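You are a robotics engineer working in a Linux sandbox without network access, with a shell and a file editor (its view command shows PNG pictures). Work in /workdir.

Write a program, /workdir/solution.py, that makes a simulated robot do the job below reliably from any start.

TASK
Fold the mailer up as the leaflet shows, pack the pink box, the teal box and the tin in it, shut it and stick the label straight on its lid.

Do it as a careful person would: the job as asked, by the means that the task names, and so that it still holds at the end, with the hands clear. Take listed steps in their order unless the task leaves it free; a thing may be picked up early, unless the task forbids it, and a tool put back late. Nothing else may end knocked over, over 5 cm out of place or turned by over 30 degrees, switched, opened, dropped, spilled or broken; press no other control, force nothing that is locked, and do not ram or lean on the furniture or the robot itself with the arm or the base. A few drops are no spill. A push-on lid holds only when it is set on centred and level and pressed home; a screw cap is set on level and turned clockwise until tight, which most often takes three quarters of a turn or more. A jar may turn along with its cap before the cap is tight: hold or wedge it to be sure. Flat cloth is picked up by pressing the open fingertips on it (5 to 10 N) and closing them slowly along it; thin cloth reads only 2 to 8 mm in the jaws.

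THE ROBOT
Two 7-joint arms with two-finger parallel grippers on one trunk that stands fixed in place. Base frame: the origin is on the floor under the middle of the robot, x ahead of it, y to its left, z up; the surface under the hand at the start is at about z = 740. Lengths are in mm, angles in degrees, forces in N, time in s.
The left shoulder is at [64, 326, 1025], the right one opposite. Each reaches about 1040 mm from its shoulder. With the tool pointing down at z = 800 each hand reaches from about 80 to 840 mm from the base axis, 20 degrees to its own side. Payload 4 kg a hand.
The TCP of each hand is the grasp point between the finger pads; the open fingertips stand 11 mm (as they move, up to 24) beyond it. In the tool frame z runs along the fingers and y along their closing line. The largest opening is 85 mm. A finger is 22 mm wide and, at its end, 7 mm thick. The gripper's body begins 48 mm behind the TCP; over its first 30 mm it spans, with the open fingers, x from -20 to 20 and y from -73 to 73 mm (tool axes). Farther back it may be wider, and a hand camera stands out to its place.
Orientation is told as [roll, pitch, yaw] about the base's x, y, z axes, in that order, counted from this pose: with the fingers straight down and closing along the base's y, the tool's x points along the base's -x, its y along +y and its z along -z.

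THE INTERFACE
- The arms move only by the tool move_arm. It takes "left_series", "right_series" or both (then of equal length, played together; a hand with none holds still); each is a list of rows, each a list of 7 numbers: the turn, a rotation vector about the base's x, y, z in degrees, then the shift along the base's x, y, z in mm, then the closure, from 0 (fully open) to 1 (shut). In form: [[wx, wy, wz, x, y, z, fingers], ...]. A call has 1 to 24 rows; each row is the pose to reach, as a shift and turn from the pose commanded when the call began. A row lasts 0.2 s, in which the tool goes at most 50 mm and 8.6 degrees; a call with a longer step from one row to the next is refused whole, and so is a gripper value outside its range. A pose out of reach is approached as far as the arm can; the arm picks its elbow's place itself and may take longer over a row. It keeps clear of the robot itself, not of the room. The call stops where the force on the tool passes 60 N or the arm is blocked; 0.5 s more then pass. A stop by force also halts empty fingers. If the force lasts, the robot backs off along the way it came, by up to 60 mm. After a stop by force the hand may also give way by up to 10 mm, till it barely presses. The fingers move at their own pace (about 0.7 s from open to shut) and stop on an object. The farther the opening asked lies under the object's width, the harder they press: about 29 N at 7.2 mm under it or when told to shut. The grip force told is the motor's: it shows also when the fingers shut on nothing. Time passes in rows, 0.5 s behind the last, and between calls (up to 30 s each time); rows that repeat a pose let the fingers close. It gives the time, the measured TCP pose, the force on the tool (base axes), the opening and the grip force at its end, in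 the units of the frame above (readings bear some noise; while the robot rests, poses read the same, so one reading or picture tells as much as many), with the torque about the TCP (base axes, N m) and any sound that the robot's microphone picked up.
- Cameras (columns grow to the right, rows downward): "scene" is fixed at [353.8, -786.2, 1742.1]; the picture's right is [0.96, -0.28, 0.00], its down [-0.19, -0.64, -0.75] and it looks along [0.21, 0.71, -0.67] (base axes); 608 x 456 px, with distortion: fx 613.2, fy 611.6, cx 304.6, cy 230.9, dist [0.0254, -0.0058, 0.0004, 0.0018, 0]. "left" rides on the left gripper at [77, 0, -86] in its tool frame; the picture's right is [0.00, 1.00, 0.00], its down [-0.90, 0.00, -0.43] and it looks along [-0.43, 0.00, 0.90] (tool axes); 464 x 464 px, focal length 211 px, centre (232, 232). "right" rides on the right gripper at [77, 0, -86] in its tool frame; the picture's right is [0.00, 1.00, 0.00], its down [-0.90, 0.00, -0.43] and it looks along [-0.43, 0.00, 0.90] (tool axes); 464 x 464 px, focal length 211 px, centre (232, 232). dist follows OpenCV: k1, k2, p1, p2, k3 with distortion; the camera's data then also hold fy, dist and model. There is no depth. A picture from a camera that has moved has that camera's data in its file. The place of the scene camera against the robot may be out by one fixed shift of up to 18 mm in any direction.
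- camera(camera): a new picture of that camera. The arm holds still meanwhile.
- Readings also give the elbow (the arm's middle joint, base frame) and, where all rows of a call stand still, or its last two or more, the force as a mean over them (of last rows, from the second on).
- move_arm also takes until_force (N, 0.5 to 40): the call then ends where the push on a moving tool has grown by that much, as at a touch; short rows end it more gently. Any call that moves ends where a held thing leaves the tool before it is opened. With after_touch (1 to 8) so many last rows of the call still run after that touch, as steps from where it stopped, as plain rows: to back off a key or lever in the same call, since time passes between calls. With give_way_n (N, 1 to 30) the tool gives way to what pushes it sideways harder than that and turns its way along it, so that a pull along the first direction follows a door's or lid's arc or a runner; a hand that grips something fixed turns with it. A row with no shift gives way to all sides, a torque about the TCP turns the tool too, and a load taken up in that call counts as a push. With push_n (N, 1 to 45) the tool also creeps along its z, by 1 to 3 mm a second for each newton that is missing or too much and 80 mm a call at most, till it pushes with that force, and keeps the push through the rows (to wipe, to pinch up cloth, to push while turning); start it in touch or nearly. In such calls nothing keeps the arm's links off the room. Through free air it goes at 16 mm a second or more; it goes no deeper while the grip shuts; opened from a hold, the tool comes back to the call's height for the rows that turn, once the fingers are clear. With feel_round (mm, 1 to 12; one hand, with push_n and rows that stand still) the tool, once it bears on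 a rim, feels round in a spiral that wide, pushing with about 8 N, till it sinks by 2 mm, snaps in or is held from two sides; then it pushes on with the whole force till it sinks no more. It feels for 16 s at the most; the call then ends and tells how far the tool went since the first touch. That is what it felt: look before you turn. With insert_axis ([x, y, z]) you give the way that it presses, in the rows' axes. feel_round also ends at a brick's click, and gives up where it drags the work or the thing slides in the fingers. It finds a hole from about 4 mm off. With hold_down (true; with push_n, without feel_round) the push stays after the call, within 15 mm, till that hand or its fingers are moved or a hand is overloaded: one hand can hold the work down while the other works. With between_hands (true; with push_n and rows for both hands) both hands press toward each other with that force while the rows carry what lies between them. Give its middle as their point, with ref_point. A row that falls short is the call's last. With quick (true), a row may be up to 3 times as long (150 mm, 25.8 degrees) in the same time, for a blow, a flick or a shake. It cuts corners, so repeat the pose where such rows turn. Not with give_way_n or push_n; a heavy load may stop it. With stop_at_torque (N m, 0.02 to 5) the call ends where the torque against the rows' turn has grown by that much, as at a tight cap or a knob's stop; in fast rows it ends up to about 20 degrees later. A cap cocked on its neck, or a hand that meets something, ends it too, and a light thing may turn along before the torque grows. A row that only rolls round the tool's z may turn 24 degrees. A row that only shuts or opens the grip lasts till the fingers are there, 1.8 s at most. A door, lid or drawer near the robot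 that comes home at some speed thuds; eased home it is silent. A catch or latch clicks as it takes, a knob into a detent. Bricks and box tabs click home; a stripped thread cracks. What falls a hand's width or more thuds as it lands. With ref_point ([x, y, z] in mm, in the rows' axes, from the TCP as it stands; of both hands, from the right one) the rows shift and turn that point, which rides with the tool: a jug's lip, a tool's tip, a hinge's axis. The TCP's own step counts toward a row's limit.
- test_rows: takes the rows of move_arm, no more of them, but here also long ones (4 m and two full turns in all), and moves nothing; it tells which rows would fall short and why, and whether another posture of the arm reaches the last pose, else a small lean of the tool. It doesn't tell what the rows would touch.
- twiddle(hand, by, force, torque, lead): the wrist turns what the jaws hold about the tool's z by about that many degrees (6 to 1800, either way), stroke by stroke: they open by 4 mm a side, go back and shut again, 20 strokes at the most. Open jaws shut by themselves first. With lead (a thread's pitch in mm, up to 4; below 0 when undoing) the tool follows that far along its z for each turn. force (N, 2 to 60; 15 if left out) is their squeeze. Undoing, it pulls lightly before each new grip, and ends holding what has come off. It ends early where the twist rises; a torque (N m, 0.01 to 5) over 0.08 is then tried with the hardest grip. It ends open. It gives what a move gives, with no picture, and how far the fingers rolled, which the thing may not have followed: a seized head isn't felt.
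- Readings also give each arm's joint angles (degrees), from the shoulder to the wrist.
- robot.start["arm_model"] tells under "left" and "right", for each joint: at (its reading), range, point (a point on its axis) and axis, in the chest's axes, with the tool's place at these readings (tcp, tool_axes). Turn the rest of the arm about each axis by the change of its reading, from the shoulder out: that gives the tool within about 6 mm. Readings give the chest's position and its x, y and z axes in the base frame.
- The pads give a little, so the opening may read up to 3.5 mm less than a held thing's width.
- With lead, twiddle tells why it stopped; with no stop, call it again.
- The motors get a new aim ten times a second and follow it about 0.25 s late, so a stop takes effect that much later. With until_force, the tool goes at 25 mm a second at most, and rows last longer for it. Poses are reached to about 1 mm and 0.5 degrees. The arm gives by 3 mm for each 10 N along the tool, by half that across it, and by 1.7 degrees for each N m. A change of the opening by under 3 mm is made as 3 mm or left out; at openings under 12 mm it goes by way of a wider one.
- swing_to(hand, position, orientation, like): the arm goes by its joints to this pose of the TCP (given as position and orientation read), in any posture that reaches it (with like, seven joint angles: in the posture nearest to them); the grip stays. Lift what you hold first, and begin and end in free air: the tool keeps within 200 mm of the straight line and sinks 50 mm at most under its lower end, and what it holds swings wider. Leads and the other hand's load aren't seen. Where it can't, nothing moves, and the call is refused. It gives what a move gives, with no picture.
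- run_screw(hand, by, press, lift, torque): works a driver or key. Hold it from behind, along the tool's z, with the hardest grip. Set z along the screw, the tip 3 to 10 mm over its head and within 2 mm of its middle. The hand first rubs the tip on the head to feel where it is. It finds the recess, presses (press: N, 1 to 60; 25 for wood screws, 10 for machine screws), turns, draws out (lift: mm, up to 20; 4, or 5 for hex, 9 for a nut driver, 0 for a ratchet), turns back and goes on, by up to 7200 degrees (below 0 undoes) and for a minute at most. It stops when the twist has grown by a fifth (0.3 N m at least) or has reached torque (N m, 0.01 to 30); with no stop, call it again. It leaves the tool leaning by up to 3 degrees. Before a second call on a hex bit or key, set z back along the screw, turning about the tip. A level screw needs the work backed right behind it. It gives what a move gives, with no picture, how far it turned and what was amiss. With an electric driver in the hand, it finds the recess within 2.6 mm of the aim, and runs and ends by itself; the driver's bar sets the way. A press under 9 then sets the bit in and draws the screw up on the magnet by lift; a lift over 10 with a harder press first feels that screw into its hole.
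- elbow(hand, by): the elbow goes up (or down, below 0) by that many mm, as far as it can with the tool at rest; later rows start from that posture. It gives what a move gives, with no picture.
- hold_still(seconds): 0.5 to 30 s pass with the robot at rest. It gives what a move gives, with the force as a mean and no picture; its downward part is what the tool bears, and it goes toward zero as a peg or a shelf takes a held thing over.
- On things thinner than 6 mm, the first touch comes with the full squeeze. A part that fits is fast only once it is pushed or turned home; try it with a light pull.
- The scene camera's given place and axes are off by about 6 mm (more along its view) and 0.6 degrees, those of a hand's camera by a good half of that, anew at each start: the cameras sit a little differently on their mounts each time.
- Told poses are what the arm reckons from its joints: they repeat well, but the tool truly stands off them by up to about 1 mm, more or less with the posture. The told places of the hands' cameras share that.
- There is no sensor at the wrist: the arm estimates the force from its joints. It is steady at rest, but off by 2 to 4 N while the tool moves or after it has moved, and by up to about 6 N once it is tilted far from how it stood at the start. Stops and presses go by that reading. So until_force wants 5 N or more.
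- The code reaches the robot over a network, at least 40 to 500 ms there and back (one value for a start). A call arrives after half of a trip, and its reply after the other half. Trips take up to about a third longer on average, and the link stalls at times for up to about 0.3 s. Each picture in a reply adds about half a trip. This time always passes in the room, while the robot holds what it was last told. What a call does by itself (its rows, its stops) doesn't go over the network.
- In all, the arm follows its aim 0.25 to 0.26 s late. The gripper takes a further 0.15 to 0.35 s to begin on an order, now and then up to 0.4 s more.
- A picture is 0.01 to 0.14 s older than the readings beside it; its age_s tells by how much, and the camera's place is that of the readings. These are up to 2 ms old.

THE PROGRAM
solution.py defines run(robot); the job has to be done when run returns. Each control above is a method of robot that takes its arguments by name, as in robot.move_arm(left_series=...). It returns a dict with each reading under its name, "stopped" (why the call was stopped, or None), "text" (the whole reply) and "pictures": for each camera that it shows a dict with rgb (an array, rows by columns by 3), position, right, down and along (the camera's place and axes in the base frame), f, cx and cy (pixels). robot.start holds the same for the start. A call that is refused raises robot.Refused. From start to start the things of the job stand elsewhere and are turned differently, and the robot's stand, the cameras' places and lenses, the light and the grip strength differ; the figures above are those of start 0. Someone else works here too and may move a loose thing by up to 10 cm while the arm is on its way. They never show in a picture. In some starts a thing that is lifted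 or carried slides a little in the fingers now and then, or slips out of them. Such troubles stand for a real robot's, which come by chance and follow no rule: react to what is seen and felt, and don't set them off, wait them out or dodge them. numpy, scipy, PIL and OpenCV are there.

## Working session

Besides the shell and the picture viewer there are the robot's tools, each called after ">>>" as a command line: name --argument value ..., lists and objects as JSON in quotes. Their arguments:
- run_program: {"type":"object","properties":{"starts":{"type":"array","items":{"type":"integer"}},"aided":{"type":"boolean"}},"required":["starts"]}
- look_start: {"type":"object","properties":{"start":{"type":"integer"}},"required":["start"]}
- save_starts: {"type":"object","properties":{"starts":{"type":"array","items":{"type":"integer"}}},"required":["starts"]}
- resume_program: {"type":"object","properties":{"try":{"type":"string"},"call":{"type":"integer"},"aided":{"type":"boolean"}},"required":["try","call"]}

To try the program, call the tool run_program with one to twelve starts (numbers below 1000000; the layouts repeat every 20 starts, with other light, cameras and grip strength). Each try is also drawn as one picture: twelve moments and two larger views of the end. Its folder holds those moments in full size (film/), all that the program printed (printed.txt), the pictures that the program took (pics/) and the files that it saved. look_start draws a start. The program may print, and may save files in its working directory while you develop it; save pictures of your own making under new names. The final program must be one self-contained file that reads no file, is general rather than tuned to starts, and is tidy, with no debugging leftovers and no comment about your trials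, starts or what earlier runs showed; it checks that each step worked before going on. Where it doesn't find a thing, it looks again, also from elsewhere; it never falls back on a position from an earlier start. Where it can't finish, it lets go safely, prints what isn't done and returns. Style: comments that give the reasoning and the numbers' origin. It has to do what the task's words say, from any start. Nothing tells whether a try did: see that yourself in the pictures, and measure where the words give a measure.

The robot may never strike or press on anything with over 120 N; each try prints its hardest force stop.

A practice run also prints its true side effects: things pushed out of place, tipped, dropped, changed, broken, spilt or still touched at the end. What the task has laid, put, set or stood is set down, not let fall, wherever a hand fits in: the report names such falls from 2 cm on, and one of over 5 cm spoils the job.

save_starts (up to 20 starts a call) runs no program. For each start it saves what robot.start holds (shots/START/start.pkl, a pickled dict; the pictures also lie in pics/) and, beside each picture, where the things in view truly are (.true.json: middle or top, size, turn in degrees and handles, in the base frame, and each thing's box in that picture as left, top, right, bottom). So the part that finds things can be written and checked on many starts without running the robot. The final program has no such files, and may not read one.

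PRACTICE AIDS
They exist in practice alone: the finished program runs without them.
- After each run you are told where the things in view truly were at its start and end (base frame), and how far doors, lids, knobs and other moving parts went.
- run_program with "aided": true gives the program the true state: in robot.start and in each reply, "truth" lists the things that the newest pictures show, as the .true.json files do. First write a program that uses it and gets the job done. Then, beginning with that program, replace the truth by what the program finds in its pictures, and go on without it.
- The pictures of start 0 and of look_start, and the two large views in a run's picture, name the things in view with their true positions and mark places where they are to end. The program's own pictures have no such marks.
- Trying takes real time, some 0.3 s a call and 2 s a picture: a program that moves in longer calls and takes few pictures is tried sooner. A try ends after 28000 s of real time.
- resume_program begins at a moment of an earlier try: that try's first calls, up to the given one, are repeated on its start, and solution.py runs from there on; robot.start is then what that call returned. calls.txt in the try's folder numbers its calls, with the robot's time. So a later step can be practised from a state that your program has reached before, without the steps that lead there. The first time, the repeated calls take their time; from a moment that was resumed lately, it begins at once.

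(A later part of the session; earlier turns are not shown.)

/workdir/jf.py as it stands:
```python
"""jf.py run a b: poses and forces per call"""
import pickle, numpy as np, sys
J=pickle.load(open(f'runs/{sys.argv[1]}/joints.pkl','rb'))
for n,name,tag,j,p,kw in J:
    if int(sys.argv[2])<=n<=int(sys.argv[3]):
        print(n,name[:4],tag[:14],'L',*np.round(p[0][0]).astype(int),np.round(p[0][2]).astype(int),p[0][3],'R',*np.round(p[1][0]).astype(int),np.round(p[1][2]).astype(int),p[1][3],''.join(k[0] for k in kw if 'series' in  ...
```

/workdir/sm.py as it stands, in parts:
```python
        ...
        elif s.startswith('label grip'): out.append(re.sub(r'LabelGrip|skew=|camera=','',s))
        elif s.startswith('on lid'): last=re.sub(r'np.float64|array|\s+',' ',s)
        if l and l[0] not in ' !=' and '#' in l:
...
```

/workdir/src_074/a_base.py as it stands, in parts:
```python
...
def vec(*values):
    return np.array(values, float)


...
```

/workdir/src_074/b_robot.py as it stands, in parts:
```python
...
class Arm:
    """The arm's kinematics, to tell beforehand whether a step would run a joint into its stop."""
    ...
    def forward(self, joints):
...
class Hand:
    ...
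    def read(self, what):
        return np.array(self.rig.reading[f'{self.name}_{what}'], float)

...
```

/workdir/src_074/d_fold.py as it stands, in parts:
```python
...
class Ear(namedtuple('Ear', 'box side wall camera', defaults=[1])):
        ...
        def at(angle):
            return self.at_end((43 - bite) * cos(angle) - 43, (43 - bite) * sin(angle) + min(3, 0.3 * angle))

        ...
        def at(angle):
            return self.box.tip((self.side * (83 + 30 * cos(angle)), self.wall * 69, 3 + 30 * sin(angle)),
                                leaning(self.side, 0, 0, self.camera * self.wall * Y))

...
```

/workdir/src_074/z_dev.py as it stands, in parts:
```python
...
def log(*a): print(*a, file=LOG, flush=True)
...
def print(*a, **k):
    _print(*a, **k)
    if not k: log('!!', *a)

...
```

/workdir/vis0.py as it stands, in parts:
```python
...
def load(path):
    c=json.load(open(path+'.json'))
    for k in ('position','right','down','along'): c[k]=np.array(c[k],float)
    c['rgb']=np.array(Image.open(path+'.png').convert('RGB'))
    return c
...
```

View /workdir/v/m1.png

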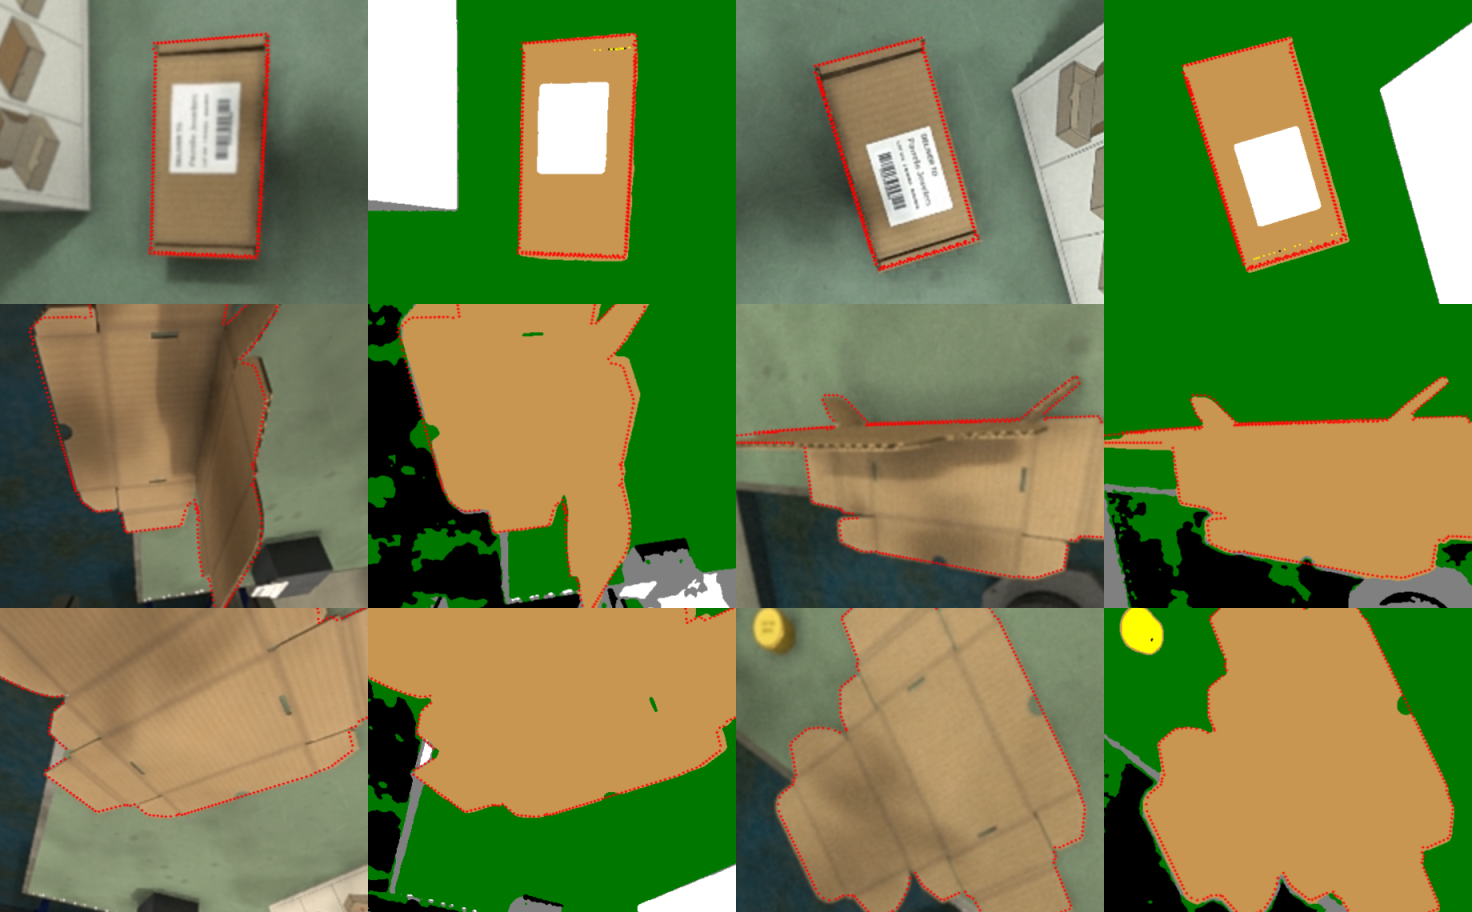

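>>> run_program --starts '[103,104,105,106,107,109,111]' --aided true

```text
start 103: the program ran to its end; ended at 1011 s after 361 calls; force stops 0; side effects: none; picture: runs/075_start103/film.png
truly, at the start (base frame, mm): mailer middle [622.0, -17.0, 741.0], turned -62.0 degrees; pink box middle [637.0, 343.0, 752.0], turned -137.0 degrees; mailer inside top [625.0, -16.0, 743.0], turned -62.0 degrees; teal box middle [595.0, 221.0, 752.0], turned 83.0 degrees; tin middle [772.0, 206.0, 750.0], turned -139.0 degrees; label middle [684.0, -298.0, 816.0], turned -76.0 degrees; mailer left inner wall middle [539.0, 135.0, 741.0], turned to 0.0 degrees (shut 90.0, open 0.0); mailer left wall top middle [552.0, 111.0, 741.0], turned to -0.0 degrees (shut 90.0, open 0.0); clear hood middle [633.0, 585.0, 768.0], turned -90.0 degrees; mailer left back ear middle [633.0, 115.0, 741.0], turned to 0.0 degrees (shut 90.0, open 0.0); mailer left outer wall middle [566.0, 86.0, 741.0], turned to -0.0 degrees (shut 90.0, open 0.0); mailer front wall middle [557.0, -52.0, 741.0], turned to 0.0 degrees (shut 90.0, open 0.0); mailer right front ear middle [610.0, -150.0, 741.0], turned to -0.0 degrees (shut 90.0, open 0.0); mailer left lid wing middle [704.0, 140.0, 741.0], turned to 0.0 degrees (shut 90.0, open 0.0); rose gold name plate middle [783.0, 512.0, 760.0], turned -90.0 degrees; mailer left front ear middle [505.0, 46.0, 741.0], turned to -0.0 degrees (shut 90.0, open 0.0)
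truly, at the end (base frame, mm): label middle [596.0, 55.0, 790.0], turned -87.0 degrees; mailer left wall top middle [588.0, 165.0, 790.0], turned to 91.2 degrees (shut 90.0, open 0.0); mailer left outer wall middle [588.0, 168.0, 766.0], turned to 89.4 degrees (shut 90.0, open 0.0); mailer left inner wall middle [588.0, 161.0, 767.0], turned to 87.9 degrees (shut 90.0, open 0.0); mailer left lid wing middle [589.0, 155.0, 771.0], turned to 97.1 degrees (shut 90.0, open 0.0); label feeder middle [732.0, -286.0, 777.0], turned -75.0 degrees; clear hood middle [633.0, 585.0, 768.0], turned -90.0 degrees; mailer lid middle [594.0, 75.0, 788.0], turned to 91.5 degrees (shut 90.0, open 0.0); mailer front wall middle [544.0, 72.0, 766.0], turned to 89.2 degrees (shut 90.0, open 0.0); mailer tuck flap middle [547.0, 72.0, 765.0], turned to 88.0 degrees (shut 90.0, open 0.0); mailer back wall middle [642.0, 78.0, 766.0], turned to 91.3 degrees (shut 90.0, open 0.0); mailer right wall top middle [599.0, -15.0, 790.0], turned to 91.6 degrees (shut 90.0, open 0.0); rose gold name plate middle [783.0, 512.0, 760.0], turned -90.0 degrees
truly, parts that move: mailer left inner wall turns from 90 (shut) to 0 (open) degrees: 0 at the start, 0 to 108.8 on the way, 87.9 at the end; mailer left wall top turns from 90 (shut) to 0 (open) degrees: -0 at the start, -0.5 to 97.7 on the way, 91.2 at the end; mailer left back ear turns from 90 (shut) to 0 (open) degrees: 0 at the start, -75.3 to 143.7 on the way, 89.4 at the end; mailer left outer wall turns from 90 (shut) to 0 (open) degrees: -0 at the start, -1.9 to 90.5 on the way, 89.4 at the end; mailer front wall turns from 90 (shut) to 0 (open) degrees: 0 at the start, -1 to 160.1 on the way, 89.2 at the end; mailer right front ear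 turns from 90 (shut) to 0 (open) degrees: -0 at the start, -76.5 to 149 on the way, 89.4 at the end; mailer left lid wing turns from 90 (shut) to 0 (open) degrees: 0 at the start, -0.8 to 172 on the way, 97.1 at the end; mailer left front ear turns from 90 (shut) to 0 (open) degrees: -0 at the start, -76.6 to 150.7 on the way, 89.4 at the end
While trying to move the label: a pose was out of reach
The mailer is folded, packed, shut and labelled.

start 104: the program ran to its end; ended at 931 s after 342 calls; force stops 0; side effects: none; picture: runs/075_start104/film.png
truly, at the start (base frame, mm): mailer middle [565.0, -38.0, 741.0], turned -178.0 degrees; pink box middle [448.0, 281.0, 752.0], turned 91.0 degrees; mailer inside top [565.0, -42.0, 743.0], turned -178.0 degrees; teal box middle [720.0, 140.0, 752.0], turned 52.0 degrees; tin middle [565.0, 289.0, 750.0], turned 179.0 degrees; label middle [569.0, -350.0, 816.0], turned -126.0 degrees; mailer back wall middle [567.0, -112.0, 741.0], turned to -0.0 degrees (shut 90.0, open 0.0); mailer lid middle [570.0, -184.0, 741.0], turned to -0.0 degrees (shut 90.0, open 0.0); mailer right back ear middle [456.0, -114.0, 741.0], turned to 0.0 degrees (shut 90.0, open 0.0); mailer right lid wing middle [470.0, -189.0, 741.0], turned to 0.0 degrees (shut 90.0, open 0.0); mailer right outer wall middle [447.0, -42.0, 741.0], turned to -0.0 degrees (shut 90.0, open 0.0); mailer tuck flap middle [572.0, -253.0, 741.0], turned to -0.0 degrees (shut 90.0, open 0.0); mailer right wall top middle [419.0, -43.0, 741.0], turned to -0.0 degrees (shut 90.0, open 0.0); mailer left lid wing middle [669.0, -182.0, 741.0], turned to 0.0 degrees (shut 90.0, open 0.0); mailer left back ear middle [678.0, -107.0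, 741.0], turned to 0.0 degrees (shut 90.0, open 0.0); mailer right inner wall middle [392.0, -44.0, 741.0], turned to -0.0 degrees (shut 90.0, open 0.0)
truly, at the end (base frame, mm): mailer middle [575.0, -7.0, 741.0], turned -84.0 degrees; mailer inside top [579.0, -7.0, 743.0], turned -84.0 degrees; label middle [581.0, -25.0, 790.0], turned -84.0 degrees; clear hood middle [533.0, 485.0, 768.0], turned -90.0 degrees; label feeder middle [613.0, -380.0, 777.0], turned -126.0 degrees; rose gold name plate middle [683.0, 412.0, 760.0], turned -90.0 degrees; slotted strip middle [683.0, 460.0, 747.0], turned -90.0 degrees; mailer right wall top middle [585.0, -97.0, 791.0], turned to 90.0 degrees (shut 90.0, open 0.0); mailer left wall top middle [565.0, 82.0, 790.0], turned to 93.6 degrees (shut 90.0, open 0.0); mailer right outer wall middle [585.0, -100.0, 766.0], turned to 89.4 degrees (shut 90.0, open 0.0); mailer right inner wall middle [584.0, -93.0, 767.0], turned to 89.2 degrees (shut 90.0, open 0.0); mailer left outer wall middle [564.0, 86.0, 766.0], turned to 89.4 degrees (shut 90.0, open 0.0); mailer right lid wing middle [584.0, -87.0, 771.0], turned to 96.5 degrees (shut 90.0, open 0.0); mailer left inner wall middle [565.0, 78.0, 766.0], turned to 85.6 degrees (shut 90.0, open 0.0); mailer left lid wing middle [566.0, 72.0, 771.0], turned to 96.7 degrees (shut 90.0, open 0.0); mailer front wall middle [525.0, -13.0, 766.0], turned to 89.3 degrees (shut 90.0, open 0.0)
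truly, parts that move: mailer back wall turns from 90 (shut) to 0 (open) degrees: -0 at the start, -0.1 to 162 on the way, 91.3 at the end; mailer lid turns from 90 (shut) to 0 (open) degrees: -0 at the start, -1.7 to 91.5 on the way, 91.5 at the end; mailer right back ear turns from 90 (shut) to 0 (open) degrees: 0 at the start, -76.5 to 143.5 on the way, 89.4 at the end; mailer right lid wing turns from 90 (shut) to 0 (open) degrees: 0 at the start, -0.5 to 172 on the way, 96.5 at the end; mailer right outer wall turns from 90 (shut) to 0 (open) degrees: -0 at the start, -0 to 90.5 on the way, 89.4 at the end; mailer tuck flap turns from 90 (shut) to 0 (open) degrees: -0 at the start, -0 to 119.8 on the way, 88 at the end; mailer right wall top turns from 90 (shut) to 0 (open) degrees: -0 at the start, -0 to 98.4 on the way, 90 at the end; mailer left lid wing turns from 90 (shut) to 0 (open) degrees: 0 at the start, -0.6 to 172 on the way, 96.7 at the end
The mailer is folded, packed, shut and labelled.

start 105: the program ran to its end; ended at 966 s after 349 calls; force stops 0; side effects: none; picture: runs/075_start105/film.png
truly, at the start (base frame, mm): mailer middle [597.0, 107.0, 741.0], turned -145.0 degrees; pink box middle [592.0, 330.0, 752.0], turned -145.0 degrees; mailer inside top [599.0, 104.0, 743.0], turned -145.0 degrees; teal box middle [666.0, 384.0, 752.0], turned -28.0 degrees; tin middle [482.0, 245.0, 750.0], turned 82.0 degrees; label middle [528.0, -360.0, 816.0], turned -113.0 degrees; clear hood middle [533.0, 535.0, 768.0], turned -90.0 degrees; mailer left front ear middle [646.0, 231.0, 741.0], turned to -0.0 degrees (shut 90.0, open 0.0); rose gold name plate middle [683.0, 462.0, 760.0], turned -90.0 degrees; mailer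 front wall middle [554.0, 167.0, 741.0], turned to 0.0 degrees (shut 90.0, open 0.0); white gold name plate middle [683.0, 510.0, 760.0], turned -90.0 degrees; mailer right inner wall middle [456.0, 7.0, 741.0], turned to 0.0 degrees (shut 90.0, open 0.0); mailer right wall top middle [478.0, 23.0, 741.0], turned to 0.0 degrees (shut 90.0, open 0.0); slotted strip middle [683.0, 510.0, 747.0], turned -90.0 degrees; mailer right back ear middle [548.0, -16.0, 741.0], turned to 0.0 degrees (shut 90.0, open 0.0); mailer right outer wall middle [501.0, 39.0, 741.0], turned to -0.0 degrees (shut 90.0, open 0.0)
truly, at the end (base frame, mm): mailer middle [582.0, 26.0, 741.0], turned -86.0 degrees; mailer inside top [586.0, 26.0, 743.0], turned -86.0 degrees; label middle [584.0, 6.0, 790.0], turned -85.0 degrees; label feeder middle [577.0, -381.0, 777.0], turned -113.0 degrees; clear hood middle [533.0, 535.0, 768.0], turned -90.0 degrees; mailer left wall top middle [575.0, 116.0, 791.0], turned to 89.4 degrees (shut 90.0, open 0.0); rose gold name plate middle [683.0, 462.0, 760.0], turned -90.0 degrees; mailer left outer wall middle [575.0, 119.0, 766.0], turned to 89.4 degrees (shut 90.0, open 0.0); white gold name plate middle [683.0, 510.0, 760.0], turned -90.0 degrees; slotted strip middle [683.0, 510.0, 747.0], turned -90.0 degrees; yellow gold name plate middle [683.0, 558.0, 760.0], turned -90.0 degrees; mailer right wall top middle [589.0, -64.0, 791.0], turned to 90.5 degrees (shut 90.0, open 0.0); mailer right outer wall middle [589.0, -68.0, 766.0], turned to 89.4 degrees (shut 90.0, open 0.0); mailer right inner wall middle [588.0, -61.0, 767.0], turned to 88.6 degrees (shut 90.0, open 0.0); mailer lid middle [583.0, 26.0, 788.0], turned to 91.5 degrees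 (shut 90.0, open 0.0); mailer front wall middle [532.0, 22.0, 766.0], turned to 89.2 degrees (shut 90.0, open 0.0)
truly, parts that move: mailer left front ear turns from 90 (shut) to 0 (open) degrees: -0 at the start, -75.9 to 148.9 on the way, 89.4 at the end; mailer front wall turns from 90 (shut) to 0 (open) degrees: 0 at the start, -0.4 to 159.9 on the way, 89.2 at the end; mailer right inner wall turns from 90 (shut) to 0 (open) degrees: 0 at the start, 0 to 108.6 on the way, 88.6 at the end; mailer right wall top turns from 90 (shut) to 0 (open) degrees: 0 at the start, 0 to 98.5 on the way, 90.5 at the end; mailer right back ear turns from 90 (shut) to 0 (open) degrees: 0 at the start, -76 to 147.4 on the way, 89.4 at the end; mailer right outer wall turns from 90 (shut) to 0 (open) degrees: -0 at the start, -0 to 90.5 on the way, 89.4 at the end; mailer right lid wing turns from 90 (shut) to 0 (open) degrees: 0 at the start, 0 to 172 on the way, 96.2 at the end; mailer right front ear turns from 90 (shut) to 0 (open) degrees: -0 at the start, -75.8 to 149.5 on the way, 89.4 at the end
While trying to pack the tin: stopped in row 8 (left hand): the held thing left the tool; the commanded pose is now the measured one
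The mailer is folded, packed, shut and labelled.

start 106: the program ran to its end; ended at 951 s after 348 calls; force stops 0; side effects: none; picture: runs/075_start106/film.png
truly, at the start (base frame, mm): mailer middle [663.0, 52.0, 741.0], turned 107.0 degrees; pink box middle [662.0, 356.0, 752.0], turned -25.0 degrees; mailer inside top [659.0, 51.0, 743.0], turned 107.0 degrees; teal box middle [792.0, 213.0, 752.0], turned 173.0 degrees; tin middle [535.0, 251.0, 750.0], turned 46.0 degrees; label middle [730.0, -201.0, 816.0], turned -99.0 degrees; mailer right inner wall middle [612.0, 217.0, 741.0], turned to 0.0 degrees (shut 90.0, open 0.0); mailer right wall top middle [620.0, 192.0, 741.0], turned to 0.0 degrees (shut 90.0, open 0.0); mailer left lid wing middle [551.0, -86.0, 741.0], turned to 0.0 degrees (shut 90.0, open 0.0); mailer tuck flap middle [457.0, -11.0, 741.0], turned to -0.0 degrees (shut 90.0, open 0.0); clear hood middle [583.0, 585.0, 768.0], turned -90.0 degrees; mailer right outer wall middle [628.0, 165.0, 741.0], turned to -0.0 degrees (shut 90.0, open 0.0); mailer right back ear middle [561.0, 137.0, 741.0], turned to 0.0 degrees (shut 90.0, open 0.0); mailer lid middle [523.0, 9.0, 741.0], turned to -0.0 degrees (shut 90.0, open 0.0); mailer right lid wing middle [493.0, 104.0, 741.0], turned to 0.0 degrees (shut 90.0, open 0.0); mailer left back ear middle [626.0, -75.0, 741.0], turned to 0.0 degrees (shut 90.0, open 0.0)
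truly, at the end (base frame, mm): mailer middle [577.0, -13.0, 741.0], turned -84.0 degrees; mailer inside top [581.0, -12.0, 743.0], turned -84.0 degrees; label middle [583.0, -33.0, 790.0], turned -85.0 degrees; clear hood middle [583.0, 585.0, 768.0], turned -90.0 degrees; mailer right wall top middle [586.0, -102.0, 790.0], turned to 93.7 degrees (shut 90.0, open 0.0); mailer left wall top middle [568.0, 77.0, 790.0], turned to 93.6 degrees (shut 90.0, open 0.0); mailer right outer wall middle [586.0, -106.0, 766.0], turned to 89.4 degrees (shut 90.0, open 0.0); mailer right inner wall middle [586.0, -99.0, 766.0], turned to 85.5 degrees (shut 90.0, open 0.0); mailer right lid wing middle [585.0, -92.0, 771.0], turned to 97.2 degrees (shut 90.0, open 0.0); mailer left outer wall middle [567.0, 80.0, 766.0], turned to 89.4 degrees (shut 90.0, open 0.0); mailer left inner wall middle [568.0, 73.0, 766.0], turned to 85.6 degrees (shut 90.0, open 0.0); rose gold name plate middle [733.0, 512.0, 760.0], turned -90.0 degrees; white gold name plate middle [733.0, 560.0, 760.0], turned -90.0 degrees; label feeder middle [782.0, -209.0, 777.0], turned -99.0 degrees; slotted strip middle [733.0, 560.0, 747.0], turned -90.0 degrees; mailer lid middle [577.0, -13.0, 788.0], turned to 91.5 degrees (shut 90.0, open 0.0)
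truly, parts that move: mailer right inner wall turns from 90 (shut) to 0 (open) degrees: 0 at the start, 0 to 109.1 on the way, 85.5 at the end; mailer right wall top turns from 90 (shut) to 0 (open) degrees: 0 at the start, 0 to 98.4 on the way, 93.7 at the end; mailer left lid wing turns from 90 (shut) to 0 (open) degrees: 0 at the start, -0.6 to 172 on the way, 96.4 at the end; mailer tuck flap turns from 90 (shut) to 0 (open) degrees: -0 at the start, -0 to 118.9 on the way, 88 at the end; mailer right outer wall turns from 90 (shut) to 0 (open) degrees: -0 at the start, -0 to 90.5 on the way, 89.4 at the end; mailer right back ear turns from 90 (shut) to 0 (open) degrees: 0 at the start, -77.2 to 145.1 on the way, 89.4 at the end; mailer lid turns from 90 (shut) to 0 (open) degrees: -0 at the start, -1.3 to 91.5 on the way, 91.5 at the end; mailer right lid wing turns from 90 (shut) to 0 (open) degrees: 0 at the start, 0 to 172 on the way, 97.2 at the end
While trying to move the teal box aside: the left hand missed the teal box (its jaws read 0.0 mm)
The mailer is folded, packed, shut and labelled.

start 107: the program ran to its end; ended at 1000 s after 351 calls; force stops 0; side effects: none; picture: runs/075_start107/film.png
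truly, at the start (base frame, mm): mailer middle [628.0, -142.0, 741.0], turned 118.0 degrees; pink box middle [622.0, 131.0, 752.0], turned -48.0 degrees; mailer inside top [625.0, -144.0, 743.0], turned 118.0 degrees; teal box middle [519.0, 205.0, 752.0], turned -46.0 degrees; tin middle [549.0, 333.0, 750.0], turned -123.0 degrees; label middle [683.0, -405.0, 816.0], turned -104.0 degrees; mailer lid middle [499.0, -211.0, 741.0], turned to -0.0 degrees (shut 90.0, open 0.0); mailer back wall middle [563.0, -177.0, 741.0], turned to -0.0 degrees (shut 90.0, open 0.0); mailer right lid wing middle [451.0, -123.0, 741.0], turned to 0.0 degrees (shut 90.0, open 0.0); mailer tuck flap middle [438.0, -243.0, 741.0], turned to -0.0 degrees (shut 90.0, open 0.0); mailer right back ear middle [512.0, -78.0, 741.0], turned to 0.0 degrees (shut 90.0, open 0.0); mailer left lid wing middle [545.0, -299.0, 741.0], turned to 0.0 degrees (shut 90.0, open 0.0); mailer left back ear middle [617.0, -274.0, 741.0], turned to 0.0 degrees (shut 90.0, open 0.0); mailer right outer wall middle [573.0, -38.0, 741.0], turned to -0.0 degrees (shut 90.0, open 0.0); mailer right wall top middle [560.0, -13.0, 741.0], turned to 0.0 degrees (shut 90.0, open 0.0); mailer left outer wall middle [684.0, -246.0, 741.0], turned to -0.0 degrees (shut 90.0, open 0.0)
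truly, at the end (base frame, mm): mailer middle [584.0, 23.0, 741.0], turned -86.0 degrees; mailer inside top [588.0, 23.0, 743.0], turned -86.0 degrees; label middle [588.0, 4.0, 790.0], turned -86.0 degrees; clear hood middle [583.0, 535.0, 768.0], turned -90.0 degrees; mailer left wall top middle [578.0, 113.0, 790.0], turned to 93.8 degrees (shut 90.0, open 0.0); label feeder middle [732.0, -418.0, 777.0], turned -103.0 degrees; mailer left outer wall middle [577.0, 116.0, 766.0], turned to 89.4 degrees (shut 90.0, open 0.0); mailer left inner wall middle [578.0, 109.0, 766.0], turned to 85.4 degrees (shut 90.0, open 0.0); rose gold name plate middle [733.0, 462.0, 760.0], turned -90.0 degrees; mailer right wall top middle [591.0, -67.0, 790.0], turned to 93.0 degrees (shut 90.0, open 0.0); white gold name plate middle [733.0, 510.0, 760.0], turned -90.0 degrees; mailer right outer wall middle [591.0, -71.0, 766.0], turned to 89.4 degrees (shut 90.0, open 0.0); mailer right inner wall middle [590.0, -64.0, 766.0], turned to 86.1 degrees (shut 90.0, open 0.0); slotted strip middle [733.0, 510.0, 747.0], turned -90.0 degrees; mailer right lid wing middle [590.0, -57.0, 771.0], turned to 97.1 degrees (shut 90.0, open 0.0); mailer lid middle [585.0, 23.0, 788.0], turned to 91.5 degrees (shut 90.0, open 0.0)
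truly, parts that move: mailer lid turns from 90 (shut) to 0 (open) degrees: -0 at the start, -0.9 to 91.5 on the way, 91.5 at the end; mailer back wall turns from 90 (shut) to 0 (open) degrees: -0 at the start, -0 to 161.8 on the way, 91.3 at the end; mailer right lid wing turns from 90 (shut) to 0 (open) degrees: 0 at the start, -0.1 to 172 on the way, 97.1 at the end; mailer tuck flap turns from 90 (shut) to 0 (open) degrees: -0 at the start, -0 to 119.3 on the way, 88 at the end; mailer right back ear turns from 90 (shut) to 0 (open) degrees: 0 at the start, -75.9 to 144.9 on the way, 89.4 at the end; mailer left lid wing turns from 90 (shut) to 0 (open) degrees: 0 at the start, 0 to 172 on the way, 97.7 at the end; mailer left back ear turns from 90 (shut) to 0 (open) degrees: 0 at the start, -76 to 145.1 on the way, 89.4 at the end; mailer right outer wall turns from 90 (shut) to 0 (open) degrees: -0 at the start, -0 to 90.5 on the way, 89.4 at the end
The mailer is folded, packed, shut and labelled.

start 109: the program ran to its end; ended at 1048 s after 364 calls; force stops 0; side effects: none; picture: runs/075_start109/film.png
truly, at the start (base frame, mm): mailer middle [627.0, -57.0, 741.0], turned -85.0 degrees; pink box middle [533.0, 268.0, 752.0], turned 130.0 degrees; mailer inside top [631.0, -57.0, 743.0], turned -85.0 degrees; teal box middle [754.0, 178.0, 752.0], turned -117.0 degrees; tin middle [618.0, 244.0, 750.0], turned -143.0 degrees; label middle [741.0, -336.0, 816.0], turned -104.0 degrees; mailer right front ear middle [564.0, -175.0, 741.0], turned to -0.0 degrees (shut 90.0, open 0.0); mailer front wall middle [553.0, -64.0, 741.0], turned to 0.0 degrees (shut 90.0, open 0.0); mailer right outer wall middle [637.0, -175.0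, 741.0], turned to -0.0 degrees (shut 90.0, open 0.0); mailer right wall top middle [640.0, -203.0, 741.0], turned to 0.0 degrees (shut 90.0, open 0.0); mailer left inner wall middle [611.0, 115.0, 741.0], turned to 0.0 degrees (shut 90.0, open 0.0); mailer right inner wall middle [642.0, -230.0, 741.0], turned to 0.0 degrees (shut 90.0, open 0.0); mailer left wall top middle [614.0, 88.0, 741.0], turned to 0.0 degrees (shut 90.0, open 0.0); mailer left front ear middle [544.0, 47.0, 741.0], turned to -0.0 degrees (shut 90.0, open 0.0); mailer right back ear middle [709.0, -161.0, 741.0], turned to 0.0 degrees (shut 90.0, open 0.0); mailer left outer wall middle [616.0, 60.0, 741.0], turned to -0.0 degrees (shut 90.0, open 0.0)
truly, at the end (base frame, mm): mailer middle [582.0, 24.0, 741.0], turned -86.0 degrees; mailer inside top [586.0, 24.0, 743.0], turned -86.0 degrees; label middle [586.0, 5.0, 790.0], turned -86.0 degrees; clear hood middle [583.0, 535.0, 768.0], turned -90.0 degrees; mailer left wall top middle [576.0, 114.0, 790.0], turned to 93.7 degrees (shut 90.0, open 0.0); mailer left outer wall middle [575.0, 117.0, 766.0], turned to 89.4 degrees (shut 90.0, open 0.0); mailer left inner wall middle [576.0, 110.0, 766.0], turned to 85.5 degrees (shut 90.0, open 0.0); rose gold name plate middle [733.0, 462.0, 760.0], turned -90.0 degrees; mailer right wall top middle [589.0, -66.0, 791.0], turned to 90.0 degrees (shut 90.0, open 0.0); white gold name plate middle [733.0, 510.0, 760.0], turned -90.0 degrees; mailer right outer wall middle [589.0, -70.0, 766.0], turned to 89.4 degrees (shut 90.0, open 0.0); label feeder middle [790.0, -348.0, 777.0], turned -103.0 degrees; mailer right inner wall middle [589.0, -63.0, 767.0], turned to 89.1 degrees (shut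 90.0, open 0.0); slotted strip middle [733.0, 510.0, 747.0], turned -90.0 degrees; mailer right lid wing middle [589.0, -56.0, 771.0], turned to 97.6 degrees (shut 90.0, open 0.0); yellow gold name plate middle [733.0, 558.0, 760.0], turned -90.0 degrees
truly, parts that move: mailer right front ear turns from 90 (shut) to 0 (open) degrees: -0 at the start, -75.1 to 149.7 on the way, 89.4 at the end; mailer front wall turns from 90 (shut) to 0 (open) degrees: 0 at the start, 0 to 159.7 on the way, 89.2 at the end; mailer right outer wall turns from 90 (shut) to 0 (open) degrees: -0 at the start, -0 to 90.5 on the way, 89.4 at the end; mailer right wall top turns from 90 (shut) to 0 (open) degrees: 0 at the start, 0 to 98.4 on the way, 90 at the end; mailer left inner wall turns from 90 (shut) to 0 (open) degrees: 0 at the start, 0 to 109.5 on the way, 85.5 at the end; mailer right inner wall turns from 90 (shut) to 0 (open) degrees: 0 at the start, 0 to 108.6 on the way, 89.1 at the end; mailer left wall top turns from 90 (shut) to 0 (open) degrees: 0 at the start, -0.7 to 97.8 on the way, 93.7 at the end; mailer left front ear turns from 90 (shut) to 0 (open) degrees: -0 at the start, -75.2 to 147.9 on the way, 89.4 at the end
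While trying to move the pink box aside: the left hand missed the pink box (its jaws read 0.0 mm)
The mailer is folded, packed, shut and labelled.

start 111: the program ran to its end; ended at 901 s after 334 calls; force stops 0; side effects: none; picture: runs/075_start111/film.png
truly, at the start (base frame, mm): mailer middle [609.0, 4.0, 741.0], turned 141.0 degrees; pink box middle [760.0, 379.0, 752.0], turned -128.0 degrees; mailer inside top [607.0, 0.0, 743.0], turned 141.0 degrees; teal box middle [728.0, 299.0, 752.0], turned -11.0 degrees; tin middle [627.0, 429.0, 750.0], turned -160.0 degrees; label middle [641.0, -356.0, 816.0], turned -55.0 degrees; mailer lid middle [517.0, -110.0, 741.0], turned to -0.0 degrees (shut 90.0, open 0.0); mailer tuck flap middle [473.0, -163.0, 741.0], turned to -0.0 degrees (shut 90.0, open 0.0); mailer left lid wing middle [593.0, -173.0, 741.0], turned to 0.0 degrees (shut 90.0, open 0.0); mailer back wall middle [563.0, -54.0, 741.0], turned to -0.0 degrees (shut 90.0, open 0.0); mailer right lid wing middle [439.0, -48.0, 741.0], turned to 0.0 degrees (shut 90.0, open 0.0); mailer left back ear middle [650.0, -123.0, 741.0], turned to 0.0 degrees (shut 90.0, open 0.0); mailer right back ear middle [478.0, 18.0, 741.0], turned to 0.0 degrees (shut 90.0, open 0.0); mailer left outer wall middle [701.0, -71.0, 741.0], turned to -0.0 degrees (shut 90.0, open 0.0); mailer right inner wall middle [476.0, 113.0, 741.0], turned to 0.0 degrees (shut 90.0, open 0.0); mailer left wall top middle [722.0, -89.0, 741.0], turned to 0.0 degrees (shut 90.0, open 0.0)
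truly, at the end (base frame, mm): mailer middle [587.0, 47.0, 741.0], turned -84.0 degrees; mailer inside top [591.0, 47.0, 743.0], turned -84.0 degrees; label middle [591.0, 29.0, 790.0], turned -87.0 degrees; label feeder middle [684.0, -326.0, 777.0], turned -56.0 degrees; mailer left wall top middle [578.0, 136.0, 790.0], turned to 93.5 degrees (shut 90.0, open 0.0); clear hood middle [533.0, 585.0, 768.0], turned -90.0 degrees; mailer left outer wall middle [577.0, 140.0, 766.0], turned to 89.4 degrees (shut 90.0, open 0.0); mailer left inner wall middle [578.0, 133.0, 766.0], turned to 85.6 degrees (shut 90.0, open 0.0); mailer left lid wing middle [579.0, 126.0, 771.0], turned to 96.8 degrees (shut 90.0, open 0.0); rose gold name plate middle [683.0, 512.0, 760.0], turned -90.0 degrees; white gold name plate middle [683.0, 560.0, 760.0], turned -90.0 degrees; slotted strip middle [683.0, 560.0, 747.0], turned -90.0 degrees; mailer lid middle [588.0, 47.0, 788.0], turned to 91.5 degrees (shut 90.0, open 0.0); mailer right wall top middle [597.0, -43.0, 791.0], turned to 89.7 degrees (shut 90.0, open 0.0); mailer front wall middle [538.0, 41.0, 766.0], turned to 89.3 degrees (shut 90.0, open 0.0); mailer tuck flap middle [541.0, 42.0, 765.0], turned to 88.0 degrees (shut 90.0, open 0.0)
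truly, parts that move: mailer lid turns from 90 (shut) to 0 (open) degrees: -0 at the start, -1.6 to 91.5 on the way, 91.5 at the end; mailer tuck flap turns from 90 (shut) to 0 (open) degrees: -0 at the start, -0 to 121.3 on the way, 88 at the end; mailer left lid wing turns from 90 (shut) to 0 (open) degrees: 0 at the start, 0 to 172 on the way, 96.8 at the end; mailer back wall turns from 90 (shut) to 0 (open) degrees: -0 at the start, -0 to 161.8 on the way, 91.3 at the end; mailer right lid wing turns from 90 (shut) to 0 (open) degrees: 0 at the start, -0.1 to 172 on the way, 97.3 at the end; mailer left back ear turns from 90 (shut) to 0 (open) degrees: 0 at the start, -76 to 146.7 on the way, 89.4 at the end; mailer right back ear turns from 90 (shut) to 0 (open) degrees: 0 at the start, -76 to 144.3 on the way, 89.4 at the end; mailer left outer wall turns from 90 (shut) to 0 (open) degrees: -0 at the start, -0 to 90.5 on the way, 89.4 at the end
While trying to pack the pink box: stopped in row 4 (left hand): the held thing left the tool; the commanded pose is now the measured one
The mailer is folded, packed, shut and labelled.
```

```bash
cd /workdir; sed -n '/== stick_label/,$p' runs/075_start103/log.txt | cut -c1-200; echo; sed -n '/== stick_label/,$p' runs/075_start111/log.txt | cut -c1-200; grep -h "in hand\|on lid" runs/07[45]*/log.txt | cut -c1-120 | sed 's/np.float64//; s/array//g'
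```

```text
== stick_label () #290 t=790
move the label #290
  label #292 684,-298,-76 err -1.1,-0.0,0.5
  label grip right LabelGrip(corner=-1, skew=30, camera=1)
   swing right #295
   in hand [-0.3 -0.5  0. ] 0.5 0.86 ('true', array([ 0.,  0., 77.]), -1)
   stop #341 None ['right hand out of reach, approached as far as the arm can: row 1 (row 1: the arm would meet the other arm; short by 30.0 mm and 0.0 degrees)']
!! While trying to move the label: a pose was out of reach
   stop #347 None ['right hand out of reach, approached as far as the arm can: row 3 (row 3: the arm would meet the other arm; short by 10.0 mm and 0.0 degrees)']
  look #350 t=980 q=0.93 592,74,-87 err -0.5,0.4,0.2  llw=105(97)
  on lid 594,54,-87 err -0.8,-1.4,0.2 tilt 3 (array([21.9,  0.5,  0. ]), np.float64(-0.0))
   swing right #353
  look #360 t=1007 q=0.94 594,75,-87 err 0.1,0.5,0.4  llw=105(97)
  on lid 596,55,-87 err -1.4,-0.8,1.1 tilt 3 (array([21.3, -0.8,  0. ]), np.float64(0.6))
!! The mailer is folded, packed, shut and labelled.
end 361 1011.0

== stick_label () #288 t=782
move the label #288
  label #290 641,-356,-55 err -0.4,-1.4,-0.4
  label grip right LabelGrip(corner=1, skew=0, camera=1)
   in hand [-1.1 -1.5  0. ] -1.0 0.82 ('true', array([ 0.,  1., 77.]), 1)
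  look #323 t=865 q=0.94 586,46,-84 err 1.5,0.6,-0.1  llw=108(97)
  on lid 590,29,-87 err -0.7,0.8,-0.1 tilt 3 (array([16.9,  0.1,  0. ]), np.float64(-3.0))
   swing right #326
  look #333 t=897 q=0.94 587,47,-84 err 2.6,0.8,0.1  llw=108(97)
  on lid 591,29,-87 err -0.8,1.8,-0.2 tilt 3 (array([17. , -1.2,  0. ]), np.float64(-3.3))
!! The mailer is folded, packed, shut and labelled.
end 334 900.5
   in hand [0.4 2.8 0. ] 0.3 0.87 ('true', ([ 0., -0., 77.]), -1)
  on lid 564,81,-85 err -2.6,0.5,-0.5 tilt 3 (([19.9,  2.7,  0. ]), (0.1))
  on lid 565,82,-85 err -2.9,-0.2,-0.5 tilt 3 (([20.6,  1.5,  0. ]), (0.0))
   in hand [-0.3  2.1  0. ] 1.2 0.84 ('true', ([ 1., -1., 78.]), -2)
  on lid 576,15,-88 err -0.0,0.2,0.4 tilt 3 (([18.7,  2.7,  0. ]), (-0.0))
  on lid 577,15,-87 err -1.5,1.5,-0.9 tilt 3 (([19.5, -0.2,  0. ]), (-0.4))
   in hand [-1.6 -1.   0. ] -0.8 0.86 ('true', ([ 1., -1., 78.]), 1)
  on lid 579,9,-90 err 1.0,1.6,-1.0 tilt 3 (([18.1,  1.2,  0. ]), (-1.1))
  on lid 581,11,-90 err 0.7,0.8,0.3 tilt 3 (([19. ,  0.4,  0. ]), (0.2))
  on lid None None
   in hand [-2.2 -1.6  0. ] -1.1 0.84 ('true', ([ 0., -0., 78.]), 2)
  on lid 584,19,-87 err 1.2,-1.5,-0.1 tilt 3 (([18.8,  1.3,  0. ]), (-0.5))
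  on lid 585,19,-87 err 0.8,-0.6,0.1 tilt 3 (([18.5,  1.1,  0. ]), (-0.6))
   in hand [-1.7 -0.1  0. ] 0.7 0.88 ('true', ([ 4., -0., 77.]), -2)
  on lid 580,8,-88 err -1.5,2.2,-0.5 tilt 3 (([19.2,  2.1,  0. ]), (0.6))
  on lid 580,8,-88 err -0.8,2.1,-0.9 tilt 3 (([19.3,  1.5,  0. ]), (0.5))
   in hand [-0.9 -2.8  0. ] -0.4 0.86 ('true', ([ 1.,  1., 76.]), 0)
  on lid 586,17,-87 err 0.2,2.7,-0.5 tilt 3 (([18.5,  0.5,  0. ]), (-0.7))
  on lid 587,18,-87 err -1.0,1.7,-0.6 tilt 3 (([18.7, -0.3,  0. ]), (-0.4))
   in hand [-0.3 -0.5  0. ] 0.5 0.86 ('true', ([ 0.,  0., 77.]), -1)
  on lid 594,54,-87 err -0.8,-1.4,0.2 tilt 3 (([21.9,  0.5,  0. ]), (-0.0))
  on lid 596,55,-87 err -1.4,-0.8,1.1 tilt 3 (([21.3, -0.8,  0. ]), (0.6))
   in hand [-3.5  2.8  0. ] 0.6 0.87 ('true', ([ 3., -2., 77.]), -1)
  on lid 580,-25,-84 err -0.7,-0.9,0.9 tilt 2 (([19.5,  2.8,  0. ]), (0.6))
  on lid 581,-25,-84 err -1.4,-0.4,0.5 tilt 3 (([18.9,  1.4,  0. ]), (0.0))
   in hand [ 0.2 -2.6  0. ] 1.2 0.87 ('true', ([ 1.,  2., 77.]), -2)
  on lid 583,6,-85 err -0.6,2.3,-1.0 tilt 3 (([19.7, -0. ,  0. ]), (-0.1))
  on lid 584,6,-85 err -0.8,2.2,-0.3 tilt 3 (([20.1, -0.9,  0. ]), (0.6))
   in hand [0.8 0.9 0. ] 1.7 0.87 ('true', ([ 0.,  0., 77.]), -3)
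  on lid 582,-34,-85 err -0.4,-0.4,-0.2 tilt 3 (([21.1,  2.9,  0. ]), (-0.9))
  on lid 583,-33,-85 err -0.7,-1.1,0.8 tilt 3 (([22.2,  1.8,  0. ]), (-0.3))
   in hand [-1.9  2.2  0. ] 0.1 0.88 ('true', ([ 2., -2., 78.]), -1)
  on lid 587,4,-86 err -0.8,0.6,-0.6 tilt 3 (([18.9,  1.5,  0. ]), (-0.5))
  on lid 588,4,-86 err -1.2,1.1,-0.1 tilt 3 (([19.4,  0.1,  0. ]), (-0.1))
   in hand [-0.6 -2.1  0. ] 0.6 0.87 ('true', ([ 1.,  1., 77.]), -2)
  on lid 583,4,-86 err -0.0,-0.2,-0.9 tilt 3 (([19.9,  1.1,  0. ]), (-0.9))
  on lid 586,5,-86 err -1.3,0.1,0.3 tilt 3 (([19.5,  0.6,  0. ]), (0.2))
   in hand [-1.1 -1.5  0. ] -1.0 0.82 ('true', ([ 0.,  1., 77.]), 1)
  on lid 590,29,-87 err -0.7,0.8,-0.1 tilt 3 (([16.9,  0.1,  0. ]), (-3.0))
  on lid 591,29,-87 err -0.8,1.8,-0.2 tilt 3 (([17. , -1.2,  0. ]), (-3.3))
```

```bash
cd /workdir && python3 jf.py 075_start103 328 347 | cut -c1-170; grep -l "meet the other" runs/0[67]*/log.txt; grep -h "label grip" runs/07[45]*/log.txt | sort | uniq -c; python3 jf.py 075_start111 304 321 | cut -c1-170
```

```text
328 hold move the label L 470 359 1040 [ 0 -1  1] 60.0 R 649 -264 846 [  5  -1 -10] 0.5  0
329 move move the label L 470 359 1041 [0 0 1] 60.0 R 647 -262 856 [-1  0 -1] 0.5 r 1
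330 move move the label L 470 359 1041 [0 0 2] 60.0 R 648 -264 856 [0 0 0] 0.5 r 1
331 move move the label L 470 359 1041 [0 0 1] 60.0 R 647 -263 858 [ 0  0 -1] 0.5 r 1
332 move move the label L 470 359 1041 [0 0 1] 60.0 R 624 -269 914 [-1 -1 -1] 0.5 r 2
333 move move the label L 470 359 1041 [-1  0  1] 60.0 R 543 98 830 [0 0 2] 0.5 r 15
334 move move the label L 582 133 898 [ 1 -1  1] 85.1 R 543 97 830 [1 0 0] 0.5 l 15
336 move move the label L 602 47 889 [ 0 -1  2] 0.0 R 543 97 830 [2 0 0] 0.5 l 13
337 move move the label L 601 47 889 [ 0 -1  2] 0.0 R 546 96 813 [0 0 2] 0.5 r 10
338 move move the label L 601 48 827 [ 0 -1  1] 0.0 R 546 96 814 [0 1 1] 0.5 l 2
339 move move the label L 601 46 817 [-4  0 13] 0.0 R 546 96 814 [2 1 1] 0.5 l 10
340 move move the label L 601 46 817 [-3  0 13] 0.0 R 517 116 836 [ 0  0 -1] 9.9 r 20
341 move move the label L 601 46 817 [-3  0 13] 0.0 R 517 116 836 [ 0  0 -1] 0.0 r 1
342 move move the label L 601 45 818 [-2 -1  4] 15.6 R 517 116 836 [ 0  0 -1] 0.0 l 5
343 move move the label L 604 71 860 [ 0 -1  1] 16.1 R 517 116 836 [ 1  0 -1] 0.0 l 3
344 move move the label L 603 71 975 [-1  0  3] 16.1 R 517 116 836 [ 1  0 -1] 0.0 l 6
345 move move the label L 603 71 975 [-1  0  3] 16.1 R 518 115 836 [ 0  0 -1] 16.1 r 5
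346 move move the label L 603 71 975 [-1  0  3] 16.1 R 478 139 857 [ 1 -1  0] 16.1 r 3
347 move move the label L 603 71 975 [-1  0  3] 16.1 R 479 138 906 [0 0 2] 16.1 r 6
runs/060_start5/log.txt
runs/075_start103/log.txt
      6   label grip right LabelGrip(corner=-1, skew=15, camera=1)
      1   label grip right LabelGrip(corner=-1, skew=30, camera=-1)
      2   label grip right LabelGrip(corner=-1, skew=30, camera=1)
      5   label grip right LabelGrip(corner=1, skew=0, camera=1)
304 move move the label L 470 359 1040 [0 1 1] 60.0 R 636 -397 854 [-1  0 -2] 0.5 r 1
305 move move the label L 470 359 1040 [0 1 1] 60.0 R 636 -397 856 [-1  0 -2] 0.5 r 1
306 move move the label L 470 359 1040 [0 1 1] 60.0 R 635 -398 858 [-1  0 -1] 0.5 r 1
307 move move the label L 470 359 1040 [0 1 1] 60.0 R 634 -398 859 [-1  0 -2] 0.5 r 1
308 move move the label L 470 359 1040 [0 0 1] 60.0 R 616 -411 916 [0 0 0] 0.5 r 2
309 move move the label L 469 359 1040 [-2  0 -1] 60.0 R 552 -8 831 [-2 -1 -1] 0.5 r 16
310 move move the label L 581 104 898 [-2  2  0] 85.2 R 552 -8 830 [ 0  0 -1] 0.5 l 15
312 move move the label L 603 42 889 [-2  4  0] 0.0 R 552 -8 830 [-1 -1 -3] 0.5 l 13
313 move move the label L 603 43 889 [-2  3 -1] 0.0 R 553 -5 815 [-2  0 -1] 0.5 r 10
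314 move move the label L 603 43 827 [-2  2  1] 0.0 R 553 -5 815 [-2  0 -1] 0.5 l 2
315 move move the label L 603 42 817 [-6  5 13] 0.0 R 553 -5 815 [ 0  0 -2] 0.5 l 10
316 move move the label L 604 42 817 [-5  5 12] 0.0 R 520 -9 840 [-1 -1  2] 10.1 r 20
317 move move the label L 604 42 817 [-5  5 12] 0.0 R 495 -10 855 [-3 -3 -2] 0.0 r 1
318 move move the label L 603 42 888 [-2  2  0] 0.0 R 495 -10 854 [-2 -3 -1] 0.0 l 2
319 move move the label L 581 103 896 [0 1 0] 85.2 R 495 -10 854 [-2 -3 -1] 0.0 l 13
321 move move the label L 541 175 995 [1 2 0] 60.5 R 541 -85 997 [-2  3 -2] 60.5 lr 12
```

```bash
cd /workdir && cat > t21.py <<'E'
from vt import *
import glob,re
def segs(arm,q):
    p,R,pts,ax=arm.forward(np.array(q)); P=[pts[1],pts[3],p-R[:,2]*310,p-R[:,2]*90]
    cam=p+R@vec(77,0,-86)
    return np.vstack([np.linspace(a,b,20) for a,b in zip(P,P[1:])]),cam
for r in sorted(glob.glob('runs/07[45]*')):
    J=pickle.load(open(r+'/joints.pkl','rb')); A=pickle.load(open(r+'/at.pkl','rb')); st=pickle.loads(A[max(k for k in A if k!='table')])['start']
    arms=[Arm(st,n) for n in ('left','right')]; best={}
    for n,name,tag,j,p,kw in J:
        (a,ca),(b,cb)=[segs(x,q) for x,q in zip(arms,j)]
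        D=np.linalg.norm(a[:52,None]-b[None,:52],axis=2); i,k=np.unravel_index(D.argmin(),D.shape)
        if D.min()<best.get(tag,(999,))[0]: best[tag]=(round(D.min()),n,int(i),int(k))
    print(r[-8:],re.findall(r'LabelGrip\((.*)\)',open(r+'/log.txt').read())[0].replace('corner=','').replace('skew=','').replace('camera=',''),*[f'{t[:14]} {v}' for t,v in sorted(best.items(),key=lambda x:x[1])[:3]])
E
python3 t21.py
```

```text
start100 -1, 15, 1 bend the wings (100, 238, 39, 44) move the label (120, 327, 8, 35) roll the side  (169, 182, 51, 51)
start101 -1, 30, -1 bend the wings (97, 255, 39, 44) move the label (110, 342, 13, 29) drag the maile (160, 67, 51, 39)
start102 1, 0, 1 bend the wings (102, 253, 39, 44) roll the side  (167, 149, 51, 51) crease the fro (185, 118, 51, 51)
start108 1, 0, 1 bend the wings (102, 249, 38, 43) roll the side  (168, 154, 51, 51) crease the fro (184, 123, 51, 51)
start110 -1, 15, 1 bend the wings (100, 270, 39, 44) move the label (155, 347, 12, 33) roll the side  (170, 168, 51, 51)
start119 1, 0, 1 bend the wings (102, 244, 38, 43) roll the side  (167, 149, 51, 51) crease the fro (185, 119, 51, 51)
start103 -1, 30, 1 move the label (87, 347, 10, 32) bend the wings (101, 249, 39, 44) roll the side  (170, 197, 51, 51)
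start104 -1, 15, 1 bend the wings (103, 255, 39, 44) roll the side  (169, 160, 51, 51) crease the fro (186, 130, 51, 51)
start105 -1, 30, 1 move the label (87, 331, 12, 29) bend the wings (99, 252, 39, 44) roll the side  (165, 151, 51, 51)
start106 -1, 15, 1 bend the wings (104, 253, 39, 44) roll the side  (169, 193, 51, 51) crease the fro (186, 130, 51, 51)
start107 -1, 15, 1 bend the wings (99, 250, 39, 44) drag the maile (132, 57, 39, 27) roll the side  (170, 196, 51, 51)
start109 -1, 15, 1 bend the wings (100, 257, 39, 44) roll the side  (169, 164, 51, 51) move the label (178, 347, 12, 33)
start111 1, 0, 1 bend the wings (101, 247, 39, 44) roll the side  (168, 140, 51, 51) crease the fro (185, 112, 51, 51)
```

```bash
cd /workdir && cat > t22.py <<'E'
from vt import *
for r,c in (('075_start103',340),('075_start105',331),('074_start101',342),('074_start100',327),('075_start109',347)):
    r='runs/'+r
    J=pickle.load(open(r+'/joints.pkl','rb')); A=pickle.load(open(r+'/at.pkl','rb')); st=pickle.loads(A[max(k for k in A if k!='table')])['start']
    arms=[Arm(st,n) for n in ('left','right')]
    for n,name,tag,j,p,kw in J:
        if n==c:
            for a,q in zip(arms,j):
                p,R,pts,ax=a.forward(np.array(q)); print(r[-8:],np.round(q).astype(int),pts[1].round(),pts[3].round(),(p-R[:,2]*310).round(),p.round())
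E
python3 t22.py; grep -B3 -A3 "meet the other" runs/060_start5/log.txt | cut -c1-200 | head -20
```

```text
start103 [ 39  62  54  79 -79  82 -64] [  63.  334. 1025.] [ 354.  100. 1219.] [ 618.  202. 1083.] [601.  46. 816.]
start103 [  62   70  -17   63 -103  -89  -29] [  65. -333. 1025.] [ 249.   17. 1170.] [277. 258. 970.] [517. 115. 836.]
start105 [ 43  61  52  78 -79  78 -70] [  64.  334. 1025.] [ 338.   84. 1222.] [ 611.  156. 1083.] [600.  -1. 816.]
start105 [  75   62   11   80 -120  -67  -32] [  65. -331. 1025.] [ 165.   29. 1218.] [265. 196. 972.] [510.  63. 836.]
start101 [ 39  58  44  80 -73  73 -69] [  63.  334. 1025.] [ 342.  109. 1245.] [ 606.  164. 1083.] [590.   6. 817.]
start101 [ 59  66 -26  74  82  94 -37] [  64. -333. 1025.] [ 263.   -4. 1196.] [241. 226. 983.] [483.  87. 849.]
start100 [ 36  55  46  88 -73  74 -60] [  63.  334. 1025.] [ 348.  133. 1261.] [ 588.  231. 1084.] [577.  74. 817.]
start100 [  85   58   17   88 -117  -55  -37] [  65. -330. 1025.] [  97.   24. 1249.] [ 198.  188. 1000.] [464. 128. 852.]
start109 [ 33  55  29  77 -64  64 -75] [  63.  335. 1025.] [ 354.  147. 1263.] [ 611.  153. 1083.] [599.  -4. 817.]
start109 [ 59  54 -17 102 -90 -73 -53] [  64. -333. 1025.] [ 239.  -43. 1275.] [ 217.  111. 1002.] [482.  52. 853.]
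drag the mailer #71
   swing right #73
   grip the ear 3.2
   stop #81 None ['right hand out of reach, approached as far as the arm can: row 1 (row 1: the arm would meet the other arm; short by 13.0 mm and 0.0 degrees)']
!! While trying to drag the mailer: a pose was out of reach
  look #90 t=213 q=0.92 587,100,-142 err -0.6,0.3,0.2  lfe=40(42)
  ear left (-1, -1, 1) 11 of 11
```

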